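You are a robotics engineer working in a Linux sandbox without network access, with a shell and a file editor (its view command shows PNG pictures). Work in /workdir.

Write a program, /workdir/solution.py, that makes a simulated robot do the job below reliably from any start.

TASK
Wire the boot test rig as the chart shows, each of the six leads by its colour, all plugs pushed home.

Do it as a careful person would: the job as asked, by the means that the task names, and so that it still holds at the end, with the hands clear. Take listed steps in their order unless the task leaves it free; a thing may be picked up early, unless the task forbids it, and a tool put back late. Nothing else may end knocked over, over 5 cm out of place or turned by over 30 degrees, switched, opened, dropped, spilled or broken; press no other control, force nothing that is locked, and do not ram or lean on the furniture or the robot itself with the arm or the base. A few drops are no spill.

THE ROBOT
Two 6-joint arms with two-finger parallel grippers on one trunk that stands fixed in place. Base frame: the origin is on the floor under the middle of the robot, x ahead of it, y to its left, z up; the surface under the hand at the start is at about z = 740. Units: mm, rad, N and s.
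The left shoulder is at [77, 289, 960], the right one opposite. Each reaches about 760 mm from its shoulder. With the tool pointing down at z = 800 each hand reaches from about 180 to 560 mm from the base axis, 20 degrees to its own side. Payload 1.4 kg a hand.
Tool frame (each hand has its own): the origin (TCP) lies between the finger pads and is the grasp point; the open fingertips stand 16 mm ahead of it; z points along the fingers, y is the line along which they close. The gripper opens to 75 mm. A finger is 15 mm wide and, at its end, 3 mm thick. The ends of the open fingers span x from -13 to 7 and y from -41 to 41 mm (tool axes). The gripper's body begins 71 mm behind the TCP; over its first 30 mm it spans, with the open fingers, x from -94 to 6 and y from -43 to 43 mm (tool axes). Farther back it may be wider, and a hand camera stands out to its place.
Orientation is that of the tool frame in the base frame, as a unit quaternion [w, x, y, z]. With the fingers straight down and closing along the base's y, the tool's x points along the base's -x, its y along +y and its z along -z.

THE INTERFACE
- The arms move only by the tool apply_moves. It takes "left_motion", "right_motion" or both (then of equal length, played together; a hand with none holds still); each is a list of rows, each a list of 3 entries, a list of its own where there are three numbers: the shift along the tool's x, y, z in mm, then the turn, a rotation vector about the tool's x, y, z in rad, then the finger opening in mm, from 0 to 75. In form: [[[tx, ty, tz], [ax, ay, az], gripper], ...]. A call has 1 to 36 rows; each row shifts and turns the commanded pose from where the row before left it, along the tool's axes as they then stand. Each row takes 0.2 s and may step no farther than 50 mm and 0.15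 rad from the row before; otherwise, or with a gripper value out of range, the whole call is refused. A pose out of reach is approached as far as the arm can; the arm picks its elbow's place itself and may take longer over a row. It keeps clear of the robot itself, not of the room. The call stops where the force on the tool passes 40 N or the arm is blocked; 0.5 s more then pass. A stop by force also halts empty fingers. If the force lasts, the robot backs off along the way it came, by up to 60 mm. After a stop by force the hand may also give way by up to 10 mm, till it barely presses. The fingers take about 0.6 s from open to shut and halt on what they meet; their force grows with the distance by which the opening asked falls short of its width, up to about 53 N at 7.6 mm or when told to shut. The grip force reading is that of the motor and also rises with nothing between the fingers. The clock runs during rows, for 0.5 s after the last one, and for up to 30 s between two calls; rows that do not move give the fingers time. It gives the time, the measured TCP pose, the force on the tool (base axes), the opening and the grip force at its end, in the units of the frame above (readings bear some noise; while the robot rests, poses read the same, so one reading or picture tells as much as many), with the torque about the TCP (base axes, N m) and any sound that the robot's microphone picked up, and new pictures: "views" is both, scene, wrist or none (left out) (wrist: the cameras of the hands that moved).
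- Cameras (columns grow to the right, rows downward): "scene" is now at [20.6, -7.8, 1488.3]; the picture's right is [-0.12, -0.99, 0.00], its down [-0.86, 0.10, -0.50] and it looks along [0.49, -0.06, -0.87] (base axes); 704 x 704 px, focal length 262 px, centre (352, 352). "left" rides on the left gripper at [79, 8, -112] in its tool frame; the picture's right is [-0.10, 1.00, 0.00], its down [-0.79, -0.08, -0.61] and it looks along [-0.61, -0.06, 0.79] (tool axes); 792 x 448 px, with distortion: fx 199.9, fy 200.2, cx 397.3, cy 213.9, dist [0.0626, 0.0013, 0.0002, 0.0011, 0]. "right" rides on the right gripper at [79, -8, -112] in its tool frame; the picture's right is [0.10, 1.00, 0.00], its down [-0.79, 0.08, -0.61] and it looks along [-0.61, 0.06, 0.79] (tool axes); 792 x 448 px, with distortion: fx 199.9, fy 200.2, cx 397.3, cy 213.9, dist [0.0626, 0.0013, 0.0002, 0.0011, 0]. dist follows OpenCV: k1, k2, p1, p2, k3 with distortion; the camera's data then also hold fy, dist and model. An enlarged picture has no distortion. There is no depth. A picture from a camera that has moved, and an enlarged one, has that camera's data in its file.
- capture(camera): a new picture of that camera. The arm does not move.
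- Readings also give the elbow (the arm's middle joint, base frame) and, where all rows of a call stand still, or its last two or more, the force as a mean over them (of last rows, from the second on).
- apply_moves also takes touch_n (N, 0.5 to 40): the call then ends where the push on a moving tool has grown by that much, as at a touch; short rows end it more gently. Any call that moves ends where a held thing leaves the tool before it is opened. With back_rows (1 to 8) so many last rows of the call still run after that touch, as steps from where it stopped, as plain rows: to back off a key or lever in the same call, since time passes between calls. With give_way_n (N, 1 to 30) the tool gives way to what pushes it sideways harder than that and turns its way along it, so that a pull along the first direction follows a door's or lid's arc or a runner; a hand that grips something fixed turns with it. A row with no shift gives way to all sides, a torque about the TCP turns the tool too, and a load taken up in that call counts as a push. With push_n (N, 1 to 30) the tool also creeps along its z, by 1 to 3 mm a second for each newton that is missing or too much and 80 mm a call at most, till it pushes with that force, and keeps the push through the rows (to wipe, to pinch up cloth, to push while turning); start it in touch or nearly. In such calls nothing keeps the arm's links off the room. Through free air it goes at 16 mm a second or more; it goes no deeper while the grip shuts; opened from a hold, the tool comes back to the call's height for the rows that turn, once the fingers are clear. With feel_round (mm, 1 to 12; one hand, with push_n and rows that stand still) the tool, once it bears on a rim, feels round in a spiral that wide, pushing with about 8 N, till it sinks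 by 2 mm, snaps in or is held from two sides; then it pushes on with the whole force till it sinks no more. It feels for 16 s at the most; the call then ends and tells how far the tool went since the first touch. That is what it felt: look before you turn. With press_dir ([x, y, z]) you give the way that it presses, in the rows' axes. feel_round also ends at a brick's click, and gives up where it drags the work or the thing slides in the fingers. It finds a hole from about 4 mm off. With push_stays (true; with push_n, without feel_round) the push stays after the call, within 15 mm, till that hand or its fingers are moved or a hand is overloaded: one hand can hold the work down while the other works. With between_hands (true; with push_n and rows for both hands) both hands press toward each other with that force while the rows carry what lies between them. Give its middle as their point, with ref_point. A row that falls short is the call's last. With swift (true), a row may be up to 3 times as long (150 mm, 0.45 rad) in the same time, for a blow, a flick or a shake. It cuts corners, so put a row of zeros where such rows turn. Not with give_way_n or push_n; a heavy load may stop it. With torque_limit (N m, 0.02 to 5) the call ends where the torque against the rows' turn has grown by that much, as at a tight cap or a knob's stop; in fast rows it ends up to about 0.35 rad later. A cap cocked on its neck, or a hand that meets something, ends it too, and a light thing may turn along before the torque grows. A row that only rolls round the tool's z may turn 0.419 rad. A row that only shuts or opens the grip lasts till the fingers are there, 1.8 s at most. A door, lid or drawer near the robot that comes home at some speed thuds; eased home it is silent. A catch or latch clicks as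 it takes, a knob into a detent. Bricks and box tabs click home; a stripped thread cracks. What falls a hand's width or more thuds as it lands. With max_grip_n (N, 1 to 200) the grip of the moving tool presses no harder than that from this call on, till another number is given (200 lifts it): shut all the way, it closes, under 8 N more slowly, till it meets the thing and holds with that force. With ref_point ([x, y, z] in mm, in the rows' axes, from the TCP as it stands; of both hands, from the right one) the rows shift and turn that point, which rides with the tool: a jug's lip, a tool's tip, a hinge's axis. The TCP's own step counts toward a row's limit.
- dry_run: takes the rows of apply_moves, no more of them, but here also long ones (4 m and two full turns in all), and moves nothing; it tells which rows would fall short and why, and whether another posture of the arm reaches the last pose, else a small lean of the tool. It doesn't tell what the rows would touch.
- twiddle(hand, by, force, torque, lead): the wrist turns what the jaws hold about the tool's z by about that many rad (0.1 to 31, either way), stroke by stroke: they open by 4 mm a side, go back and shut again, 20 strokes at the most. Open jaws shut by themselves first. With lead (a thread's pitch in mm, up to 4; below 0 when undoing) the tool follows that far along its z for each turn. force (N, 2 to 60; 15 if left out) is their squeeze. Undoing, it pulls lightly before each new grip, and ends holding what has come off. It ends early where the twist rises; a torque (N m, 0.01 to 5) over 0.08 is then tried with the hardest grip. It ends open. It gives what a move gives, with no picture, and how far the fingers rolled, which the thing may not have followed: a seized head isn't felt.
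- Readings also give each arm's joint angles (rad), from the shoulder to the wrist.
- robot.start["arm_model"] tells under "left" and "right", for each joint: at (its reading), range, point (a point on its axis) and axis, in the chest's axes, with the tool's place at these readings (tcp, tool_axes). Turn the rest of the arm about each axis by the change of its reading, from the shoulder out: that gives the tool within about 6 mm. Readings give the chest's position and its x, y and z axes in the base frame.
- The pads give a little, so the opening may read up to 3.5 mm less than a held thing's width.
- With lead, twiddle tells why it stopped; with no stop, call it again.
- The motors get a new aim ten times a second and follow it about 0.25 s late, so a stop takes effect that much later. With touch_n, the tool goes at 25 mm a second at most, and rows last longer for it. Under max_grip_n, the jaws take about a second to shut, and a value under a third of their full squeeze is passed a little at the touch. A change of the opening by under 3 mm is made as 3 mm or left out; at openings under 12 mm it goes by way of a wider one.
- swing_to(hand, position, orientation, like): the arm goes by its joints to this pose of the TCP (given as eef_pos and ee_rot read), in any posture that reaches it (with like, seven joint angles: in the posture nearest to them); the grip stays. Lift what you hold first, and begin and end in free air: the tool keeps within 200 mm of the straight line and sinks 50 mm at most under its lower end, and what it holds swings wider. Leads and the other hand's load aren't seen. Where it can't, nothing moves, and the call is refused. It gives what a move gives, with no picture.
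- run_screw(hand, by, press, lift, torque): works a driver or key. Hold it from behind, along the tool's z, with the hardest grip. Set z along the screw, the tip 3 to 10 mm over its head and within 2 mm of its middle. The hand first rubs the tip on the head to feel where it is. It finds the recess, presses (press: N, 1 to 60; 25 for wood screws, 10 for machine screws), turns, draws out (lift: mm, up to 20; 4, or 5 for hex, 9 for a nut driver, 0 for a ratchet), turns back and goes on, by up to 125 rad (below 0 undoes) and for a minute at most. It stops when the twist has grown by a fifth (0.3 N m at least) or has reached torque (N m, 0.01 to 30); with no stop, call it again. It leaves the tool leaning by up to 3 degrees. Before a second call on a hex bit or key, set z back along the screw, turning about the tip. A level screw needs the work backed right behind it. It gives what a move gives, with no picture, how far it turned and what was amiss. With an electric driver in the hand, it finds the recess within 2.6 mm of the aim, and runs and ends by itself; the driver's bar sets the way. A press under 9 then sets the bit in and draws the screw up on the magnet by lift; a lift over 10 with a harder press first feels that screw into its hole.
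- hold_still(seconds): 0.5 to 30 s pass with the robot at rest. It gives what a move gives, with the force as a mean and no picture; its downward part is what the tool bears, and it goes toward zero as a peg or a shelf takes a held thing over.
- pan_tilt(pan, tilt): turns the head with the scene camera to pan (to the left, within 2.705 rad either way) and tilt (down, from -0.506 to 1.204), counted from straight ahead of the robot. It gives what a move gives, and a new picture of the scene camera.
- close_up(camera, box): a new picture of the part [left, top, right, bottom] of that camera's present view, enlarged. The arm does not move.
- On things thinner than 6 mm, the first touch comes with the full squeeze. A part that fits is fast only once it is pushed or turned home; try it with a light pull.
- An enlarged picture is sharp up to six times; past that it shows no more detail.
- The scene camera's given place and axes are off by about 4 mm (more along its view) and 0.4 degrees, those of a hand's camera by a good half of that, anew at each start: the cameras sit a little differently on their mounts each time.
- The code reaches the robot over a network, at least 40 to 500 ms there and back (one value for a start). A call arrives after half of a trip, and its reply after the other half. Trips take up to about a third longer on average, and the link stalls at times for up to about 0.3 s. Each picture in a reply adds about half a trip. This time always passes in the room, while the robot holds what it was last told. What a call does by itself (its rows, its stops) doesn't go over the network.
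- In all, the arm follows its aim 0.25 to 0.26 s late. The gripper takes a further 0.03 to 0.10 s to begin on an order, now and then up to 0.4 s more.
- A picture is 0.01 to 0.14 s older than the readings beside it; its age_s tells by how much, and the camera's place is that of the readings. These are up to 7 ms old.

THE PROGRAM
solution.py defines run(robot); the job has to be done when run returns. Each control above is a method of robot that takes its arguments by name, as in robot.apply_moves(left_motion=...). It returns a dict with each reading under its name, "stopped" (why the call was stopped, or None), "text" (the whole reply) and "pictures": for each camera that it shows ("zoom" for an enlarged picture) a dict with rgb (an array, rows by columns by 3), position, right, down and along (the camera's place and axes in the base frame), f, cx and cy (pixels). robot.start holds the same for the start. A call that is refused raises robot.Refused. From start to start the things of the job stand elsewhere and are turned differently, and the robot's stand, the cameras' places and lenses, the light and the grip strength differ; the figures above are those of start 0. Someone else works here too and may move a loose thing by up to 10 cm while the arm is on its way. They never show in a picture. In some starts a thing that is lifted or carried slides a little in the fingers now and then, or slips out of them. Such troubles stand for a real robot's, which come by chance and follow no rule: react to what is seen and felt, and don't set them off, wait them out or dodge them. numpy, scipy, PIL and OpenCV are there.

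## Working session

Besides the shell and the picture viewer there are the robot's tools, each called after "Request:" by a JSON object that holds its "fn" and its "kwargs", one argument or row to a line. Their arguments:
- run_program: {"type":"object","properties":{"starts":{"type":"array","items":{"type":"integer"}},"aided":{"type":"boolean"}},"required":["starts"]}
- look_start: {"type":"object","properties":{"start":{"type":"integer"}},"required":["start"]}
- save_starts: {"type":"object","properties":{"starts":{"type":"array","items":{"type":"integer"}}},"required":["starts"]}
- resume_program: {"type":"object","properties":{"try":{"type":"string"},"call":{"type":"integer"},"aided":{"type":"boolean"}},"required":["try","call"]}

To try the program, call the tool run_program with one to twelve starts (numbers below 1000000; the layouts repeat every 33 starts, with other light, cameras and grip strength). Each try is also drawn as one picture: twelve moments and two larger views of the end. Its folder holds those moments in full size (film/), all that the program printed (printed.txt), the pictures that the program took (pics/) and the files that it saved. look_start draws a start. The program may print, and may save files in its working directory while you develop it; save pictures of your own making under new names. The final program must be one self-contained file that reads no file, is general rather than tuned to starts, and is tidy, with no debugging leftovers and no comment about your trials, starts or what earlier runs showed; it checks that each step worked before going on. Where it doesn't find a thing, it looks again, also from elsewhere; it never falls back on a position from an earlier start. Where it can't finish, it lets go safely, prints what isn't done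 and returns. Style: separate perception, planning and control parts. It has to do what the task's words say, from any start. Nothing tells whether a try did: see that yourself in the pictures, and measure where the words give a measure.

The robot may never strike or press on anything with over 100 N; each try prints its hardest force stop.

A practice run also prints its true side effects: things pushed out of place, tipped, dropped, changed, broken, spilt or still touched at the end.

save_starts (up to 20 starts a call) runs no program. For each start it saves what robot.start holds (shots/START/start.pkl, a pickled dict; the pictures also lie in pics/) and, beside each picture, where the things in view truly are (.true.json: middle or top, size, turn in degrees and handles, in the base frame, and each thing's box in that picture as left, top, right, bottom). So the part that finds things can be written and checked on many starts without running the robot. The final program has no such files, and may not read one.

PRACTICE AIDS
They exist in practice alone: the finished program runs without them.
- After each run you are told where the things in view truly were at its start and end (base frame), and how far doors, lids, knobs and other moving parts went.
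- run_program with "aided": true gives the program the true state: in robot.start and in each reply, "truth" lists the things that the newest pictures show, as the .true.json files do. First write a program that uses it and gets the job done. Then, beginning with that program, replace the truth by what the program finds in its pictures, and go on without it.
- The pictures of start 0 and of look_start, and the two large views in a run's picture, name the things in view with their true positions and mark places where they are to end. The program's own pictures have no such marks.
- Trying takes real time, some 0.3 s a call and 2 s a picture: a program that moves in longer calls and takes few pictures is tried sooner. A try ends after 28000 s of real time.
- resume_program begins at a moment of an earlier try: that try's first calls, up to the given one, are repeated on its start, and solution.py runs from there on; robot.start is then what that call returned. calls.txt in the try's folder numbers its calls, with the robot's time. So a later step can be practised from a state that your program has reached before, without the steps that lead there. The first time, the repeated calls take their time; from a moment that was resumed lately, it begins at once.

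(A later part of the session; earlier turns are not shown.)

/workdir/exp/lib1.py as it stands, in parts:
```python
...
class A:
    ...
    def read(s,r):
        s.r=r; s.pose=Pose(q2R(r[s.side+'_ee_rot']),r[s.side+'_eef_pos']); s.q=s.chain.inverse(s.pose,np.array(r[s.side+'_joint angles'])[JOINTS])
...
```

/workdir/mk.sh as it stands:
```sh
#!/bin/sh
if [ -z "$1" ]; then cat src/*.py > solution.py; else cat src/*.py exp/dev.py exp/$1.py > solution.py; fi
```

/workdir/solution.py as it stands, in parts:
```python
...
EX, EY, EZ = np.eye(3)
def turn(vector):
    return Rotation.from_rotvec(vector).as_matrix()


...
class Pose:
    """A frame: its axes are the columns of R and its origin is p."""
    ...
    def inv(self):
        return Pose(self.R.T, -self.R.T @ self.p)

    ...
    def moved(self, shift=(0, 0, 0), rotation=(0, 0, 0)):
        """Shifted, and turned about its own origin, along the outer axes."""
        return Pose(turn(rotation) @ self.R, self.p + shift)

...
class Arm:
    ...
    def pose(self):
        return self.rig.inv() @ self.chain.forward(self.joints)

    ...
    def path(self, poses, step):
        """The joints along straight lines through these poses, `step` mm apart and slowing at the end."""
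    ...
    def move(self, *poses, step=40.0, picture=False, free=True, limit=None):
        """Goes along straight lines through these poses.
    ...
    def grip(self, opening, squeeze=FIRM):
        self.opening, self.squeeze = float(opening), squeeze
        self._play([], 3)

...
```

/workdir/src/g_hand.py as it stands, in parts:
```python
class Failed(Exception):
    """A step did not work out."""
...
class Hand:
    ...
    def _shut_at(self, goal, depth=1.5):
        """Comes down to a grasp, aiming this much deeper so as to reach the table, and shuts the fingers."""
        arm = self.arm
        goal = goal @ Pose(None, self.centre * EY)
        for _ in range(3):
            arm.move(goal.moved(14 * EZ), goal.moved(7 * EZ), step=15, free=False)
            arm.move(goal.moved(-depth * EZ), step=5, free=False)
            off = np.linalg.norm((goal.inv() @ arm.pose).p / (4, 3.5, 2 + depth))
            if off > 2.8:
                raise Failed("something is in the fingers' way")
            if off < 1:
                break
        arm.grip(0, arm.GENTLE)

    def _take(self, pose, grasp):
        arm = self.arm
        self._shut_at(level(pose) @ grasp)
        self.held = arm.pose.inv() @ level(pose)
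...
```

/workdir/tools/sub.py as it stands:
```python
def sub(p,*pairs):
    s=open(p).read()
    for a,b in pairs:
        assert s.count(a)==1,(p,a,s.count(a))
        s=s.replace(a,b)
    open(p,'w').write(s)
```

```bash
cd /workdir && cat > /tmp/ed.py <<'E'
import sys; sys.path.insert(0,'tools')
from sub import sub
sub('src/g_hand.py',('''        goal = goal @ Pose(None, self.centre * EY)
        for _ in range(3):
            arm.move(goal.moved(14 * EZ), goal.moved(7 * EZ), step=15, free=False)
            arm.move(goal.moved(-depth * EZ), step=5, free=False)
            off = np.linalg.norm((goal.inv() @ arm.pose).p / (4, 3.5, 2 + depth))
            if off > 2.8:
                raise Failed("something is in the fingers' way")
            if off < 1:
                break
        arm.grip(0, arm.GENTLE)
''','''        goal = goal @ Pose(None, self.centre * EY)
        for _ in range(3):
            arm.move(goal.moved(14 * EZ), goal.moved(7 * EZ), step=15, free=False)
            arm.move(goal.moved(-depth * EZ), step=5, free=False)
            along, across, up = (arm.pose.p - goal.p) @ turn(EZ * goal.yaw)
            aside = math.hypot(along / 4, across / 3.5)
            if aside > 2.8 or up > 9:
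                raise Failed("something is in the fingers' way")
            if aside < 1:
                break
        if up + depth > 4:  # the fingers lean on the table
            arm.move(arm.pose.moved(-1.5 * EZ), free=False)
        arm.grip(0, arm.GENTLE)
'''))
E
python3 /tmp/ed.py && ./mk.sh full && python3 -c "import ast;ast.parse(open('solution.py').read())" && cat src/b_view.py src/c_track.py
```

```text
# -------------------------------------------------------------- perception


class View:
    """A picture and the pose of its camera (x right, y down, z along)."""

    def __init__(self, picture, frame=None):
        self.rgb = picture["rgb"]
        axes = np.array([picture["right"], picture["down"], picture["along"]]).T
        self.reading = Pose(nearest_rotation(axes), picture["position"])
        self.pose = self.reading if frame is None else frame @ self.reading
        self.focal = np.array([picture["f"], picture.get("fy", picture["f"])])
        self.centre = np.array([picture["cx"], picture["cy"]]) - 0.5
        self.dist = np.array(picture.get("dist", np.zeros(5)), float)
        self.size = np.array(self.rgb.shape[1::-1])

    def _distort(self, xy):
        k1, k2, p1, p2, k3 = self.dist
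        x, y = xy[..., 0], xy[..., 1]
        r = np.minimum(x * x + y * y, 25.0)
        gain = 1 + r * (k1 + r * (k2 + r * k3))
        return np.stack([x * gain + 2 * p1 * x * y + p2 * (r + 2 * x * x),
                         y * gain + p1 * (r + 2 * y * y) + 2 * p2 * x * y], -1)

    def project(self, points, pose=None):
        pose = pose or self.pose
        local = (np.asarray(points, float) - pose.p) @ pose.R
        xy = local[..., :2] / np.maximum(local[..., 2:], 1e-3)
        return (self._distort(xy) if self.dist.any() else xy) * self.focal + self.centre

    def local_rays(self, pixels):
        seen = (np.asarray(pixels, float) - self.centre) / self.focal
        xy = seen
        for _ in range(12 if self.dist.any() else 0):
            xy = xy + 0.7 * (seen - self._distort(xy))
        return np.concatenate([xy, np.ones_like(xy[..., :1])], -1)

    def on_plane(self, pixels, axis, level):
        """Where the rays of these pixels meet the plane `axis` = level."""
        rays = self.local_rays(pixels) @ self.pose.R.T
        reach = (level - self.pose.p[axis]) / rays[..., axis]
        return self.pose.p + rays * reach[..., None]

    def shows(self, pixels, margin=1.0):
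        return ((pixels >= margin) & (pixels <= self.size - 1 - margin)).all(-1)

    def sample(self, points, image=None):
        """The colours at these points, and which of them are in the picture."""
        pixels = self.project(points)
        return lookup(self.rgb if image is None else image, pixels), self.shows(pixels)


def lookup(image, pixels):
    grid = np.clip(pixels, -1e4, 1e4).astype(np.float32)
    return cv2.remap(image.astype(np.float32, copy=False), grid[..., 0], grid[..., 1],
                     cv2.INTER_LINEAR, borderMode=cv2.BORDER_REPLICATE)


def blur(image, sigma):
    return cv2.GaussianBlur(image.astype(np.float32, copy=False), (0, 0), sigma)


def grey(rgb):
    return rgb.astype(np.float32, copy=False) @ np.float32([0.35, 0.45, 0.2])


def sheet(origin, down, right, rows, columns):
    """A grid of points that starts at the origin, with these steps."""
    i, j = np.mgrid[:rows, :columns]
    return np.array(origin, float) + i[..., None] * np.array(down) + j[..., None] * np.array(right)


def peak(score):
    """The column, the row (between pixels) and the value of the highest score."""
    row, column = np.unravel_index(np.argmax(score), score.shape)
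    place = np.array([column, row], float)
    if 0 < row < score.shape[0] - 1 and 0 < column < score.shape[1] - 1:
        near = score[row - 1:row + 2, column - 1:column + 2].astype(float)
        slope = np.array([near[1, 2] - near[1, 0], near[2, 1] - near[0, 1]]) / 2
        mixed = (near[2, 2] + near[0, 0] - near[0, 2] - near[2, 0]) / 4
        bend = np.array([[near[1, 2] + near[1, 0] - 2 * near[1, 1], mixed],
                         [mixed, near[2, 1] + near[0, 1] - 2 * near[1, 1]]])
        if np.linalg.det(bend) > 1e-12:
            place -= np.clip(np.linalg.solve(bend, slope), -1, 1)
    return place, float(score[row, column])


def fit_camera(view, points, pixels, start, slack, noise):
    """The camera pose that shows the points at these pixels.

    `slack` is how far (mm, rad) it may well be from `start`.
    """
    weight = 1 / np.repeat(slack, 3)

    def misfit(x):
        error = view.project(points, start.moved(x[:3], x[3:])) - pixels
        return np.r_[error.ravel() / noise, x * weight]

    x = least_squares(misfit, start.to(view.pose), loss="soft_l1", x_scale=1 / weight).x
    return start.moved(x[:3], x[3:])


def hues(rgb):
    log = np.log(rgb.astype(np.float32) + 20)
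    return np.dstack([log[..., 0] - log[..., 1], log[..., 2] - log[..., 1]])


def find_rig(view):
    """The rig's rough pose in the base frame, by the colours of its boxes."""
    step = 3.0
    template = np.full((67, 270, 3), (128, 134, 142), np.float32)
    for right, left, paint in BOXES:
        template[10:57, round((405 - left) / step):round((405 - right) / step)] = paint
    template = hues(blur(template, 1.0))
    best = (0.5, None)
    for yaw in np.radians(np.arange(-15, 15.1, 0.75)):
        frame = Pose(turn(EZ * yaw), (0, 0, TABLE_Z))
        grid = frame.apply(sheet((830, 720, BOX_HEIGHT), -step * EX, -step * EY, 185, 480))
        seen = hues(view.sample(grid)[0])
        (column, row), score = peak(cv2.matchTemplate(seen, template, cv2.TM_CCOEFF_NORMED))
        if score > best[0]:
            back = 830 - step * (row + 9.5)
            best = (score, Pose(frame.R, frame.apply((back - BOX_DEPTH, 720 - step * (column + 134.5), 0))))
    return best[1]


def find_disc(view, place, reach):
    """The middle of a socket's disc near this place, and how clearly it shows."""
    step = 0.4
    inner = round((SOCKET_RADIUS + 3) / step)
    half = inner + round(reach / step)
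    corner = place + (EY + EZ) * half * step
    patch, inside = view.sample(sheet(corner, -step * EZ, -step * EY, 2 * half + 1, 2 * half + 1))
    if not inside.all():
        return place, 0.0
    offset = np.hypot(*np.mgrid[-inner:inner + 1, -inner:inner + 1]) * step - SOCKET_RADIUS
    outside, within = (np.exp(-((offset - side) / 0.7) ** 2) for side in (1, -1))
    rim = (outside / outside.sum() - within / within.sum()).astype(np.float32)
    log = np.log(patch + 15)
    contrast = [cv2.matchTemplate(np.ascontiguousarray(log[..., c]), rim, cv2.TM_CCORR) for c in range(3)]
    (column, row), score = peak(np.maximum(np.max(contrast, 0), 0))
    return corner - step * ((column + inner) * EY + (row + inner) * EZ), score


def fit_rig(views, rough):
    """The rig's pose as the head camera reads it, from its sockets; or None."""
    start = rough.inv() @ views[0].reading
    camera = start
    for reach in (9.0, 3.0):
        places, rays = [], []
        for view in views:
            view.pose = camera
            for name in SOCKETS:
                found, score = find_disc(view, socket_place(name), reach)
                if score > 0.25:
                    places.append(socket_place(name))
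                    rays.append(found)
        if len({place[1] for place in places}) < 6:
            return None
        first = views[0]
        pixels = first.project(np.array(rays))
        camera = fit_camera(first, np.array(places), pixels, start, (15.0, 0.012), 0.5)
        error = np.linalg.norm(first.project(np.array(places), camera) - pixels, axis=1)
    for view in views:
        view.pose = camera
    return views[0].reading @ camera.inv() if np.median(error) < 1.5 else None


class RigMap:
    """The rig's faces as the head camera sees them; a hand camera finds its own pose by them."""

    STEP = 0.5
    PATCH = 9

    def __init__(self, views):
        step = self.STEP
        front = sheet((0, 390, BOX_HEIGHT), -step * EZ, -step * EY, round(BOX_HEIGHT / step) + 1, round(780 / step))
        top = sheet((BOX_DEPTH, 390, BOX_HEIGHT), -step * EX, -step * EY, round(BOX_DEPTH / step), round(780 / step))
        self.faces = self._paint(views, np.vstack([top, front]))
        self.rays = {}

    @staticmethod
    def _paint(views, grid):
        colours = np.zeros(grid.shape, np.float32)
        known = np.zeros(grid.shape[:2], bool)
        for view in views:
            seen, inside = view.sample(grid)
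            colours[inside] = seen[inside]
            known |= inside
        x, y, z = np.moveaxis(grid, -1, 0)
        flat = np.zeros_like(known)
        for right, left, _ in BOXES:
            flat |= (y > right + 3) & (y < left - 3)
        flat &= np.where(x > 0, (x > 3) & (x < BOX_DEPTH - 3), (z > 4) & (z < BOX_HEIGHT - 2.5))
        flat &= ~((x > 38) & (y > -200) & (y < -40))
        return np.dstack([grey(colours), flat & known])

    def _places(self, pose, rays):
        """Where the rays meet the rig's front or top."""
        rays = rays @ pose.R.T.astype(rays.dtype)
        front = -pose.p[0] / np.maximum(rays[..., 0], 1e-6)
        top = (BOX_HEIGHT - pose.p[2]) / np.minimum(rays[..., 2], -1e-6)
        on_front = pose.p[2] + front * rays[..., 2] < BOX_HEIGHT
        return pose.p + rays * np.where(on_front, front, top)[..., None], on_front

    def _render(self, view):
        """What the camera should show of the faces, and where that holds."""
        key = (*view.focal, *view.centre)
        if key not in self.rays:
            fine = np.stack(np.meshgrid(*[(np.arange(2 * n) - 0.5) / 2 for n in view.size]), -1)
            self.rays[key] = view.local_rays(fine).astype(np.float32)
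        places, on_front = self._places(view.pose, self.rays[key])
        rows = np.where(on_front, BOX_DEPTH + BOX_HEIGHT - places[..., 2], BOX_DEPTH - places[..., 0])
        fine = lookup(self.faces, np.dstack([390 - places[..., 1], rows]) / self.STEP)
        image = cv2.resize(fine, tuple(int(n) for n in view.size), interpolation=cv2.INTER_AREA)
        return image[..., 0], image[..., 1] > 0.99

    def _matches(self, view, hidden, reach):
        """Points of the rig, the pixels at which the picture shows them, and how many were sought."""
        half = self.PATCH
        drawn, valid = self._render(view)
        valid &= ~hidden
        drawn, seen = blur(drawn, 0.8), blur(grey(view.rgb), 0.6)
        inner = cv2.erode(valid.astype(np.uint8), np.ones((3, 3), np.uint8)).astype(np.float32)
        gx, gy = (cv2.Sobel(np.log(drawn + 15), cv2.CV_32F, *order) * inner for order in ((1, 0), (0, 1)))
        xx, yy, xy, cover = (cv2.blur(a, (2 * half + 1,) * 2) for a in (gx * gx, gy * gy, gx * gy, inner))
        texture = ((xx + yy) / 2 - np.hypot((xx - yy) / 2, xy)) * (cover > 0.35) * inner
        points, pixels, sought = [], [], 0
        while len(points) < 150 and texture.max() > 0.01:
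            row, column = np.unravel_index(np.argmax(texture), texture.shape)
            cv2.circle(texture, (int(column), int(row)), half + 1, 0, -1)
            if not view.shows(np.array([column, row]), half + 1):
                continue
            sought += 1
            top, left = max(row - half - reach, 0), max(column - half - reach, 0)
            window = seen[top:row + half + reach + 1, left:column + half + reach + 1]
            box = np.s_[row - half:row + half + 1, column - half:column + half + 1]
            score = cv2.matchTemplate(window, drawn[box], cv2.TM_CCOEFF_NORMED, mask=inner[box])
            place, best = peak(np.nan_to_num(score, posinf=0, neginf=0))
            if best > (0.7 if reach > 6 else 0.8):
                points.append((column, row))
                pixels.append(place + (left + half, top + half))
        return self._places(view.pose, view.local_rays(np.reshape(points, (-1, 2))))[0], np.array(pixels), sought

    @staticmethod
    def _consensus(view, points, pixels):
        """The matches that agree on one small move of the camera."""
        here = view.project(points)
        scale = np.repeat([10.0, 0.06], 3)
        slopes = np.stack([view.project(points, view.pose.moved(*np.split(0.01 * step, 2))) - here
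                           for step in np.diag(scale)], -1) / 0.01
        chance = np.random.default_rng(0)
        best = np.zeros(len(points), bool)
        for _ in range(100):
            agree = chance.choice(len(points), 3, replace=False)
            for _ in range(3):
                a, b = slopes[agree].reshape(-1, 6), (pixels - here)[agree].ravel()
                move = np.linalg.solve(a.T @ a + 0.5 * np.eye(6), a.T @ b)
                agree = np.linalg.norm(slopes @ move - (pixels - here), axis=1) < 2.0
            if agree.sum() > best.sum():
                best = agree
        return best

    def locate(self, view, hidden, sure=False):
        """Corrects the view's pose; False, with the pose unchanged, if the rig doesn't show."""
        start = view.pose
        for reach in (10, 3) if sure else (32, 6, 3):
            points, pixels, sought = self._matches(view, hidden, reach)
            agree = self._consensus(view, points, pixels) if len(points) >= 8 else []
            if np.sum(agree) < (8 if reach > 3 else np.clip(0.55 * sought, 15, 45)):
                view.pose = start
                return False
            view.pose = fit_camera(view, points[agree], pixels[agree], start, (8.0, 0.05), 0.3)
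        return True
```

```bash
cd /workdir && cat src/d1_survey.py src/d2_fit.py
```

```text
@dataclass(eq=False)
class Plug:
    """A plug that lies on the table."""
    lead: Lead
    pose: Pose
    score: float


def tint_over_table(log, known):
    """The log colours less those of the bare table nearby."""
    bare = known
    for reach, limit in ((25.0, 0.3), (12.0, 0.15), (8.0, 0.12), (6.0, 0.0)):
        weight = bare + 1e-3 * known + 1e-9
        table = blur(log * weight[..., None], reach) / blur(weight, reach)[..., None]
        tint = (log - table) * known[..., None]
        bare = known & ~ndimage.binary_dilation(np.abs(tint).max(-1) > limit, iterations=2)
    return tint


def colour_shares(tint):
    """For each lead, how much each pixel (log of colour over the table's) is of that lead."""
    light = tint.mean(-1)
    chroma = tint - light[..., None]
    strength = np.linalg.norm(chroma, axis=-1)
    plain = np.clip((0.3 - strength) / 0.12, 0, 1)
    shares = {}
    for lead in LEADS:
        own = np.float32(lead.tint)
        size = np.linalg.norm(own - own.mean())
        if size > 0.3:
            along = chroma @ (own - own.mean()) / size
            pure = np.clip((along / (strength + 1e-3) - 0.72) / 0.15, 0, 1)
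            shares[lead] = pure * np.clip((along / size - 0.2) / 0.5, 0, 1)
        elif own.mean() > 0:
            shares[lead] = plain * np.clip((light - 0.05) / 0.12, 0, 1)
        else:
            shares[lead] = plain * np.clip((-light - 0.42) / 0.22, 0, 1)
    return shares


class Survey:
    """The table in front of the rig as seen from above, a pixel to the mm."""

    LEVEL = 6.0
    SURE = 0.72
    CORNER = np.array([50.0, TABLE_LEFT + 10, LEVEL])

    def __init__(self, views, taken=()):
        grid = sheet(self.CORNER, -EX, -EY, round(60 - TABLE_FRONT), round(TABLE_LEFT - TABLE_RIGHT + 20))
        x, y = grid[..., 0], grid[..., 1]
        rgb, known = np.zeros(grid.shape, np.float32), np.zeros(x.shape, bool)
        for view in views:
            colours, inside = view.sample(grid)
            rgb[inside] = colours[inside]
            known |= inside
        known &= (x > TABLE_FRONT + 2) & (y > TABLE_RIGHT + 5) & (y < TABLE_LEFT - 5)
        known &= (x < -7) | (np.abs(y) > 392 + np.maximum(x, 0) * 0.6)
        tint = tint_over_table(np.log(blur(rgb, 0.6) + 8), known)
        self.shares = colour_shares(tint)
        boots = np.reshape([socket_place(socket) - 30 * EX for socket in taken], (-1, 3))
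        self.seated = views[0].on_plane(views[0].project(boots), 2, self.LEVEL)
        self.open = np.ones(x.shape, np.float32)
        for boot in self.seated:
            cv2.circle(self.open, np.round(self.pixels(boot)).astype(int).tolist(), 12, 0, -1)
        self.plugs = [plug for lead in LEADS for plug in self._find(lead)]
        self.shares[BLACK] *= tint.mean(-1) < -0.8
        self.cords = [self._trace(views[0], socket) for socket in taken]

    def pixels(self, points):
        return (self.CORNER - points)[..., 1::-1]

    def share(self, lead, points):
        return lookup(self.shares[lead], self.pixels(points))

    @staticmethod
    def _template(shape):
        """Weights, round the middle of the body, that are above zero where the lead's colour should be."""
        x, y = np.mgrid[40:-41:-1, 40:-41:-1]
        y, half, side = np.abs(y), shape.BODY / 2, shape.width / 2
        body = (np.abs(x) < half) & (y < side)
        tail = (x <= -half) & (x > -half - shape.BOOT - 8) & (y < 2.5)
        around = (np.abs(x) < half + 7) & (y < side + 4) & ~body & ((y > 3.5) | (x > 0))
        ahead = (x > half + shape.pin) & (x < half + shape.pin + 10) & (y < 3.5)
        parts = ((body, 0.8), (tail, 0.2), (around, -0.8), (ahead, -0.15))
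        return sum(part * weight / part.sum() for part, weight in parts).astype(np.float32)

    def _cable_side(self, lead, pose):
        """From 1 where the cable leaves the back of the plug to -1 where it leaves the front."""
        along, bend = np.arange(0, 50, 2.0), np.linspace(-1, 1, 15)[:, None, None]
        aside = bend * along ** 2 / 70 + np.array([-3, 0, 3])[:, None]
        ends = []
        for way in (-1, 1):
            points = MIDDLE + way * (along + 24 - np.abs(aside) / 3)[..., None] * EX + aside[..., None] * EY
            ends.append(self.share(lead, pose.apply(points).reshape(-1, len(along), 3)).mean(1).max())
        return ends[0] - ends[1]

    def _find(self, lead):
        """The plugs of this lead, by the thick places of its colour."""
        shape, share = lead.shape, np.pad(self.shares[lead] * self.open, 50)
        template = self._template(shape)
        angles = np.arange(0, 360, 4.0)
        turned = [cv2.warpAffine(template, cv2.getRotationMatrix2D((40, 40), angle, 1), (81, 81)) for angle in angles]
        thick, plugs = blur(share, 4.0), []
        while thick.max() > 0.42 and len(plugs) < 10:
            row, column = np.unravel_index(np.argmax(thick), thick.shape)
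            cv2.circle(thick, (int(column), int(row)), 12, 0, -1)
            window = share[row - 50:row + 51, column - 50:column + 51]
            peaks = [peak(cv2.matchTemplate(window, weights, cv2.TM_CCORR)) for weights in turned]
            scores = np.array([score for _, score in peaks])
            first = np.argmax(scores)
            for best in (first, np.argmax(scores * (np.cos(np.radians(angles - angles[first])) < -0.9))):
                (across, down), score = peaks[best]
                middle = self.CORNER - (row + down - 60, column + across - 60, self.LEVEL - shape.height / 2)
                pose = Pose(turn(EZ * math.radians(angles[best])), middle) @ Pose(None, -MIDDLE)
                plugs.append(Plug(lead, pose, score + 0.2 * self._cable_side(lead, pose)))
        found = []
        for plug in sorted(plugs, key=lambda plug: -plug.score):
            offsets = [np.abs((other.pose.inv() @ plug.pose).apply(MIDDLE) - MIDDLE) for other in found]
            by_socket = (np.linalg.norm(self.seated - plug.pose.p, axis=1) < 18).any()
            if plug.score > (self.SURE if by_socket else 0.5) and all(x > 30 or y > 11 for x, y, _ in offsets):
                found.append(plug)
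        return found[:3]

    def _trace(self, view, socket):
        """Points along the cable that stands out, above the table, behind the plug in this socket."""
        step = 4.0
        headings, bends = np.meshgrid(np.radians(np.arange(-70, 71, 4)), np.linspace(-0.015, 0.015, 7))
        angles = headings.reshape(-1, 1) + bends.reshape(-1, 1) * np.arange(15) * step
        steps = step * np.dstack([-np.cos(angles), np.sin(angles), np.full_like(angles, -0.15)])
        arcs = socket_place(socket) - (Shape.BODY + Shape.BOOT) * EX + steps.cumsum(1)
        seen = self.share(LEAD_OF[socket], view.on_plane(view.project(arcs), 2, self.LEVEL))
        return arcs[np.argmax(seen.mean(1) - 0.05 * np.abs(angles[:, 0]))]

    @staticmethod
    def _stretch(lead, middle, heading):
        """A stretch of cable, told as a plug with its middle there."""
        pose = Pose(turn(EZ * heading), (*middle[:2], lead.shape.height / 2))
        return Plug(lead, pose @ Pose(None, -MIDDLE), 0.0)

    def cable_behind(self, plug):
        """Stretches of the cable as it runs on from this plug, each with its length from the plug's front."""
        step, ahead, turns = 5, np.arange(2.0, 15.0)[:, None, None], np.linspace(-0.6, 0.6, 25)
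        length = Shape.BODY + Shape.BOOT
        place, heading, stretches = plug.pose.apply(-length * EX), plug.pose.yaw, []
        for count in range(1, round(LEAD_LENGTH / step)):
            ways = -turn(np.outer(heading + turns, EZ))[:, :, 0]
            seen = self.share(plug.lead, place + ahead * ways).mean(0)
            best = np.argmax(seen - 0.15 * np.abs(turns))
            if seen[best] < 0.15:
                break
            place, heading = place + step * ways[best], heading + turns[best]
            if count % 3 == 0:
                stretches.append((self._stretch(plug.lead, place, heading), length + count * step))
        return stretches

    def cable_of(self, lead):
        """Free stretches of this lead's cable, wherever they show."""
        share = self.shares[lead]
        down, across = np.gradient(blur(share, 1.2))
        slant = blur(down * down - across * across, 5) + 2j * blur(down * across, 5)
        straight = np.abs(slant) > 0.75 * blur(down * down + across * across, 5)
        ridge, stretches = blur(share, 1.2) * straight * (blur(share, 4.0) < 0.5), []
        while ridge.max() > 0.4 and len(stretches) < 30:
            row, column = np.unravel_index(np.argmax(ridge), ridge.shape)
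            cv2.circle(ridge, (int(column), int(row)), 18, 0, -1)
            stretches.append(self._stretch(lead, self.CORNER - (row, column, 0), np.angle(-slant[row, column]) / 2))
        return stretches

    def clutter(self, pose, xs, ys, leads=LEADS):
        """How many square mm of these leads lie in a rectangle given in the frame of the pose."""
        patch = pose.apply(sheet((xs[0], ys[0], 0), EX, EY, round(xs[1] - xs[0]), round(ys[1] - ys[0])))
        return float(sum(self.share(lead, patch).sum() for lead in leads))


class EdgeFit:
    """Fits a plug's shape to the edges in an enlarged picture.

    Moves of the plug are a shift and a turn about the middle of its body, along its own axes.
    `jaws` is the pose and the opening of a hand that holds the plug.
    """

    def __init__(self, view, shape, jaws=None):
        self.view, self.shape, self.jaws = view, shape, jaws
        self.log = np.log(view.rgb.astype(np.float32) + 20)

    def _moved(self, pose, move):
        rotation = turn(move[3:])
        return pose @ Pose(rotation, move[:3] + MIDDLE - rotation @ MIDDLE)

    def _pieces(self, pose, samples):
        """Short pieces of the edges in sight: their points, and their normals in the picture."""
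        eye, shape = pose.inv().apply(self.view.pose.p), self.shape
        pieces = []
        for start, end in np.vstack([part.edges_from(eye) for part in shape.parts]):
            length = np.linalg.norm(end - start)
            count = round(length / 2.6)
            shares = (np.arange(count)[:, None] + np.linspace(0.15, 0.85, samples)) / max(count, 1)
            pieces += list(start + shares[..., None] * (end - start))
        pieces = np.array(pieces)
        hidden = np.any([part.hides(pieces.reshape(-1, 3), eye) for part in (*shape.parts, shape.cord)], 0)
        if self.jaws:
            hand, opening = self.jaws
            in_hand = hand.inv() @ pose
            x, y, _ = in_hand.apply(pieces.reshape(-1, 3)).T
            hidden |= (np.abs(y - in_hand.apply(MIDDLE)[1]) > opening / 2 - 0.6) & (x > -17) & (x < 4)
        pieces = pieces[~hidden.reshape(-1, samples).any(1)]
        pixels = self.view.project(pose.apply(pieces))
        return pieces, unit(pixels[:, -1] - pixels[:, 0])[:, ::-1] * (1, -1)

    def _scores(self, image, pose, moves, reach):
        """How well the edges match after each of these moves."""
        pieces, normals = self._pieces(pose, 2)
        points = (pieces - MIDDLE).reshape(-1, 3) @ turn(moves[:, 3:]).transpose(0, 2, 1)
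        pixels = self.view.project(pose.apply(points + moves[:, None, :3] + MIDDLE))
        side = np.repeat(normals, 2, 0) * reach
        step = lookup(image, pixels + side) - lookup(image, pixels - side)
        step = np.linalg.norm(step[:, ::2] + step[:, 1::2], axis=-1) / 2
        return (step / (step + 0.15)).mean(1)

    def search(self, pose, spread, count):
        """The best matches for moves of about this spread, by ever narrower random draws."""
        chance, spread = np.random.default_rng(1), np.array(spread, float)
        scale = self.view.focal[0] / np.linalg.norm(self.view.pose.p - pose.p)
        moves = chance.uniform(-1, 1, (count, 6)) * spread
        jitter = np.minimum(spread / 3, np.repeat([1.2, 0.06], 3))
        for width, kept in ((0.8, 40), (0.5, 20), (0.3, 10), (0.2, 4)):
            scores = self._scores(blur(self.log, 0.7 * width * scale), pose, moves, width * scale)
            moves = moves[np.argsort(-scores)[:kept]]
            if kept > 4:
                children = np.repeat(moves, 1200 // kept, 0)
                moves = np.vstack([moves, children + chance.normal(size=children.shape) * jitter * width])
        return [self._moved(pose, move) for move in moves]

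    def measure(self, image, pose, reach):
        """The pieces, their normals, how far off the nearest edge lies and how clear it is."""
        pieces, normals = self._pieces(pose, 7)
        offsets = np.arange(-reach - 1.5, reach + 1.6, 0.5)
        pixels = self.view.project(pose.apply(pieces))
        across = pixels[:, :, None] + offsets[:, None] * normals[:, None, None]
        profile = lookup(image, across.reshape(-1, len(offsets), 2)).reshape(len(pieces), 7, -1, 3).mean(1)
        step = np.linalg.norm(profile[:, 4:] - profile[:, :-4], axis=-1)
        left, centre, right = step[:, :-2], step[:, 1:-1], step[:, 2:]
        offsets = offsets[3:-3]
        clear = centre / (centre + 0.08) * (centre >= left) * (centre > right) * (centre > 0.025)
        best = np.arange(len(pieces)), np.argmax(clear * np.exp(-(offsets / reach) ** 2), 1)
        between = (right - left)[best] / np.maximum(2 * centre - left - right, 1e-6)[best] / 4
        return pieces, normals, offsets[best[1]] + np.clip(between, -0.25, 0.25), clear[best]

    def refine(self, pose, expected, spread):
        """The pose that fits the edges best, and the share of the edges that it explains."""
        image, steps = blur(self.log, 0.8), np.repeat([0.01, 0.001], 3)
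        for reach in (5, 4, 3, 2.5, 2, 2):
            pieces, normals, off, clear = self.measure(image, pose, reach)
            points = pieces[:, 3]
            here = self.view.project(pose.apply(points))
            slopes = np.array([((self.view.project(self._moved(pose, move).apply(points)) - here) * normals).sum(1)
                               for move in np.diag(steps)]).T / steps
            apart = expected.inv() @ pose
            prior = np.r_[apart.apply(MIDDLE) - MIDDLE, turn_of(apart.R)]
            move = np.zeros(6)
            for _ in range(4):
                weight = clear / (1 + ((off - slopes @ move) / (0.35 * reach)) ** 2)
                normal = slopes.T @ (slopes * weight[:, None]) + np.diag(1 / np.square(spread))
                move = np.linalg.solve(normal, slopes.T @ (weight * off) - prior / np.square(spread))
            pose = self._moved(pose, move)
        return pose, float(np.mean((np.abs(off - slopes @ move) < 1.2) * np.minimum(2 * clear, 1)))

    def find(self, expected, reach, spread):
        """The plug's pose within `reach` of the expected one, and its match (0 to 1)."""
        starts = self.search(expected, reach, 4000 if reach[1] < 10 else 20000)
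        fits = [self.refine(pose, expected, spread) for pose in (expected, *starts)]
        return max(fits, key=lambda fit: fit[1] - 0.01 * np.linalg.norm(fit[0].p - expected.p))

    def lead_at(self, pose, surroundings):
        """The lead whose colour the plug has, seen against these pixels of the room."""
        body = self.view.sample(pose.apply(sheet((-36, -2, 2), 4 * EX, 2 * EY, 7, 3)))[0]
        own, room = (np.log(np.median(colours.reshape(-1, 3), 0) + 8) for colours in (body, surroundings))
        differences = own - room - np.array([lead.tint for lead in LEADS])
        return LEADS[np.argmin(6 * differences.var(1) + differences.mean(1) ** 2)]
```

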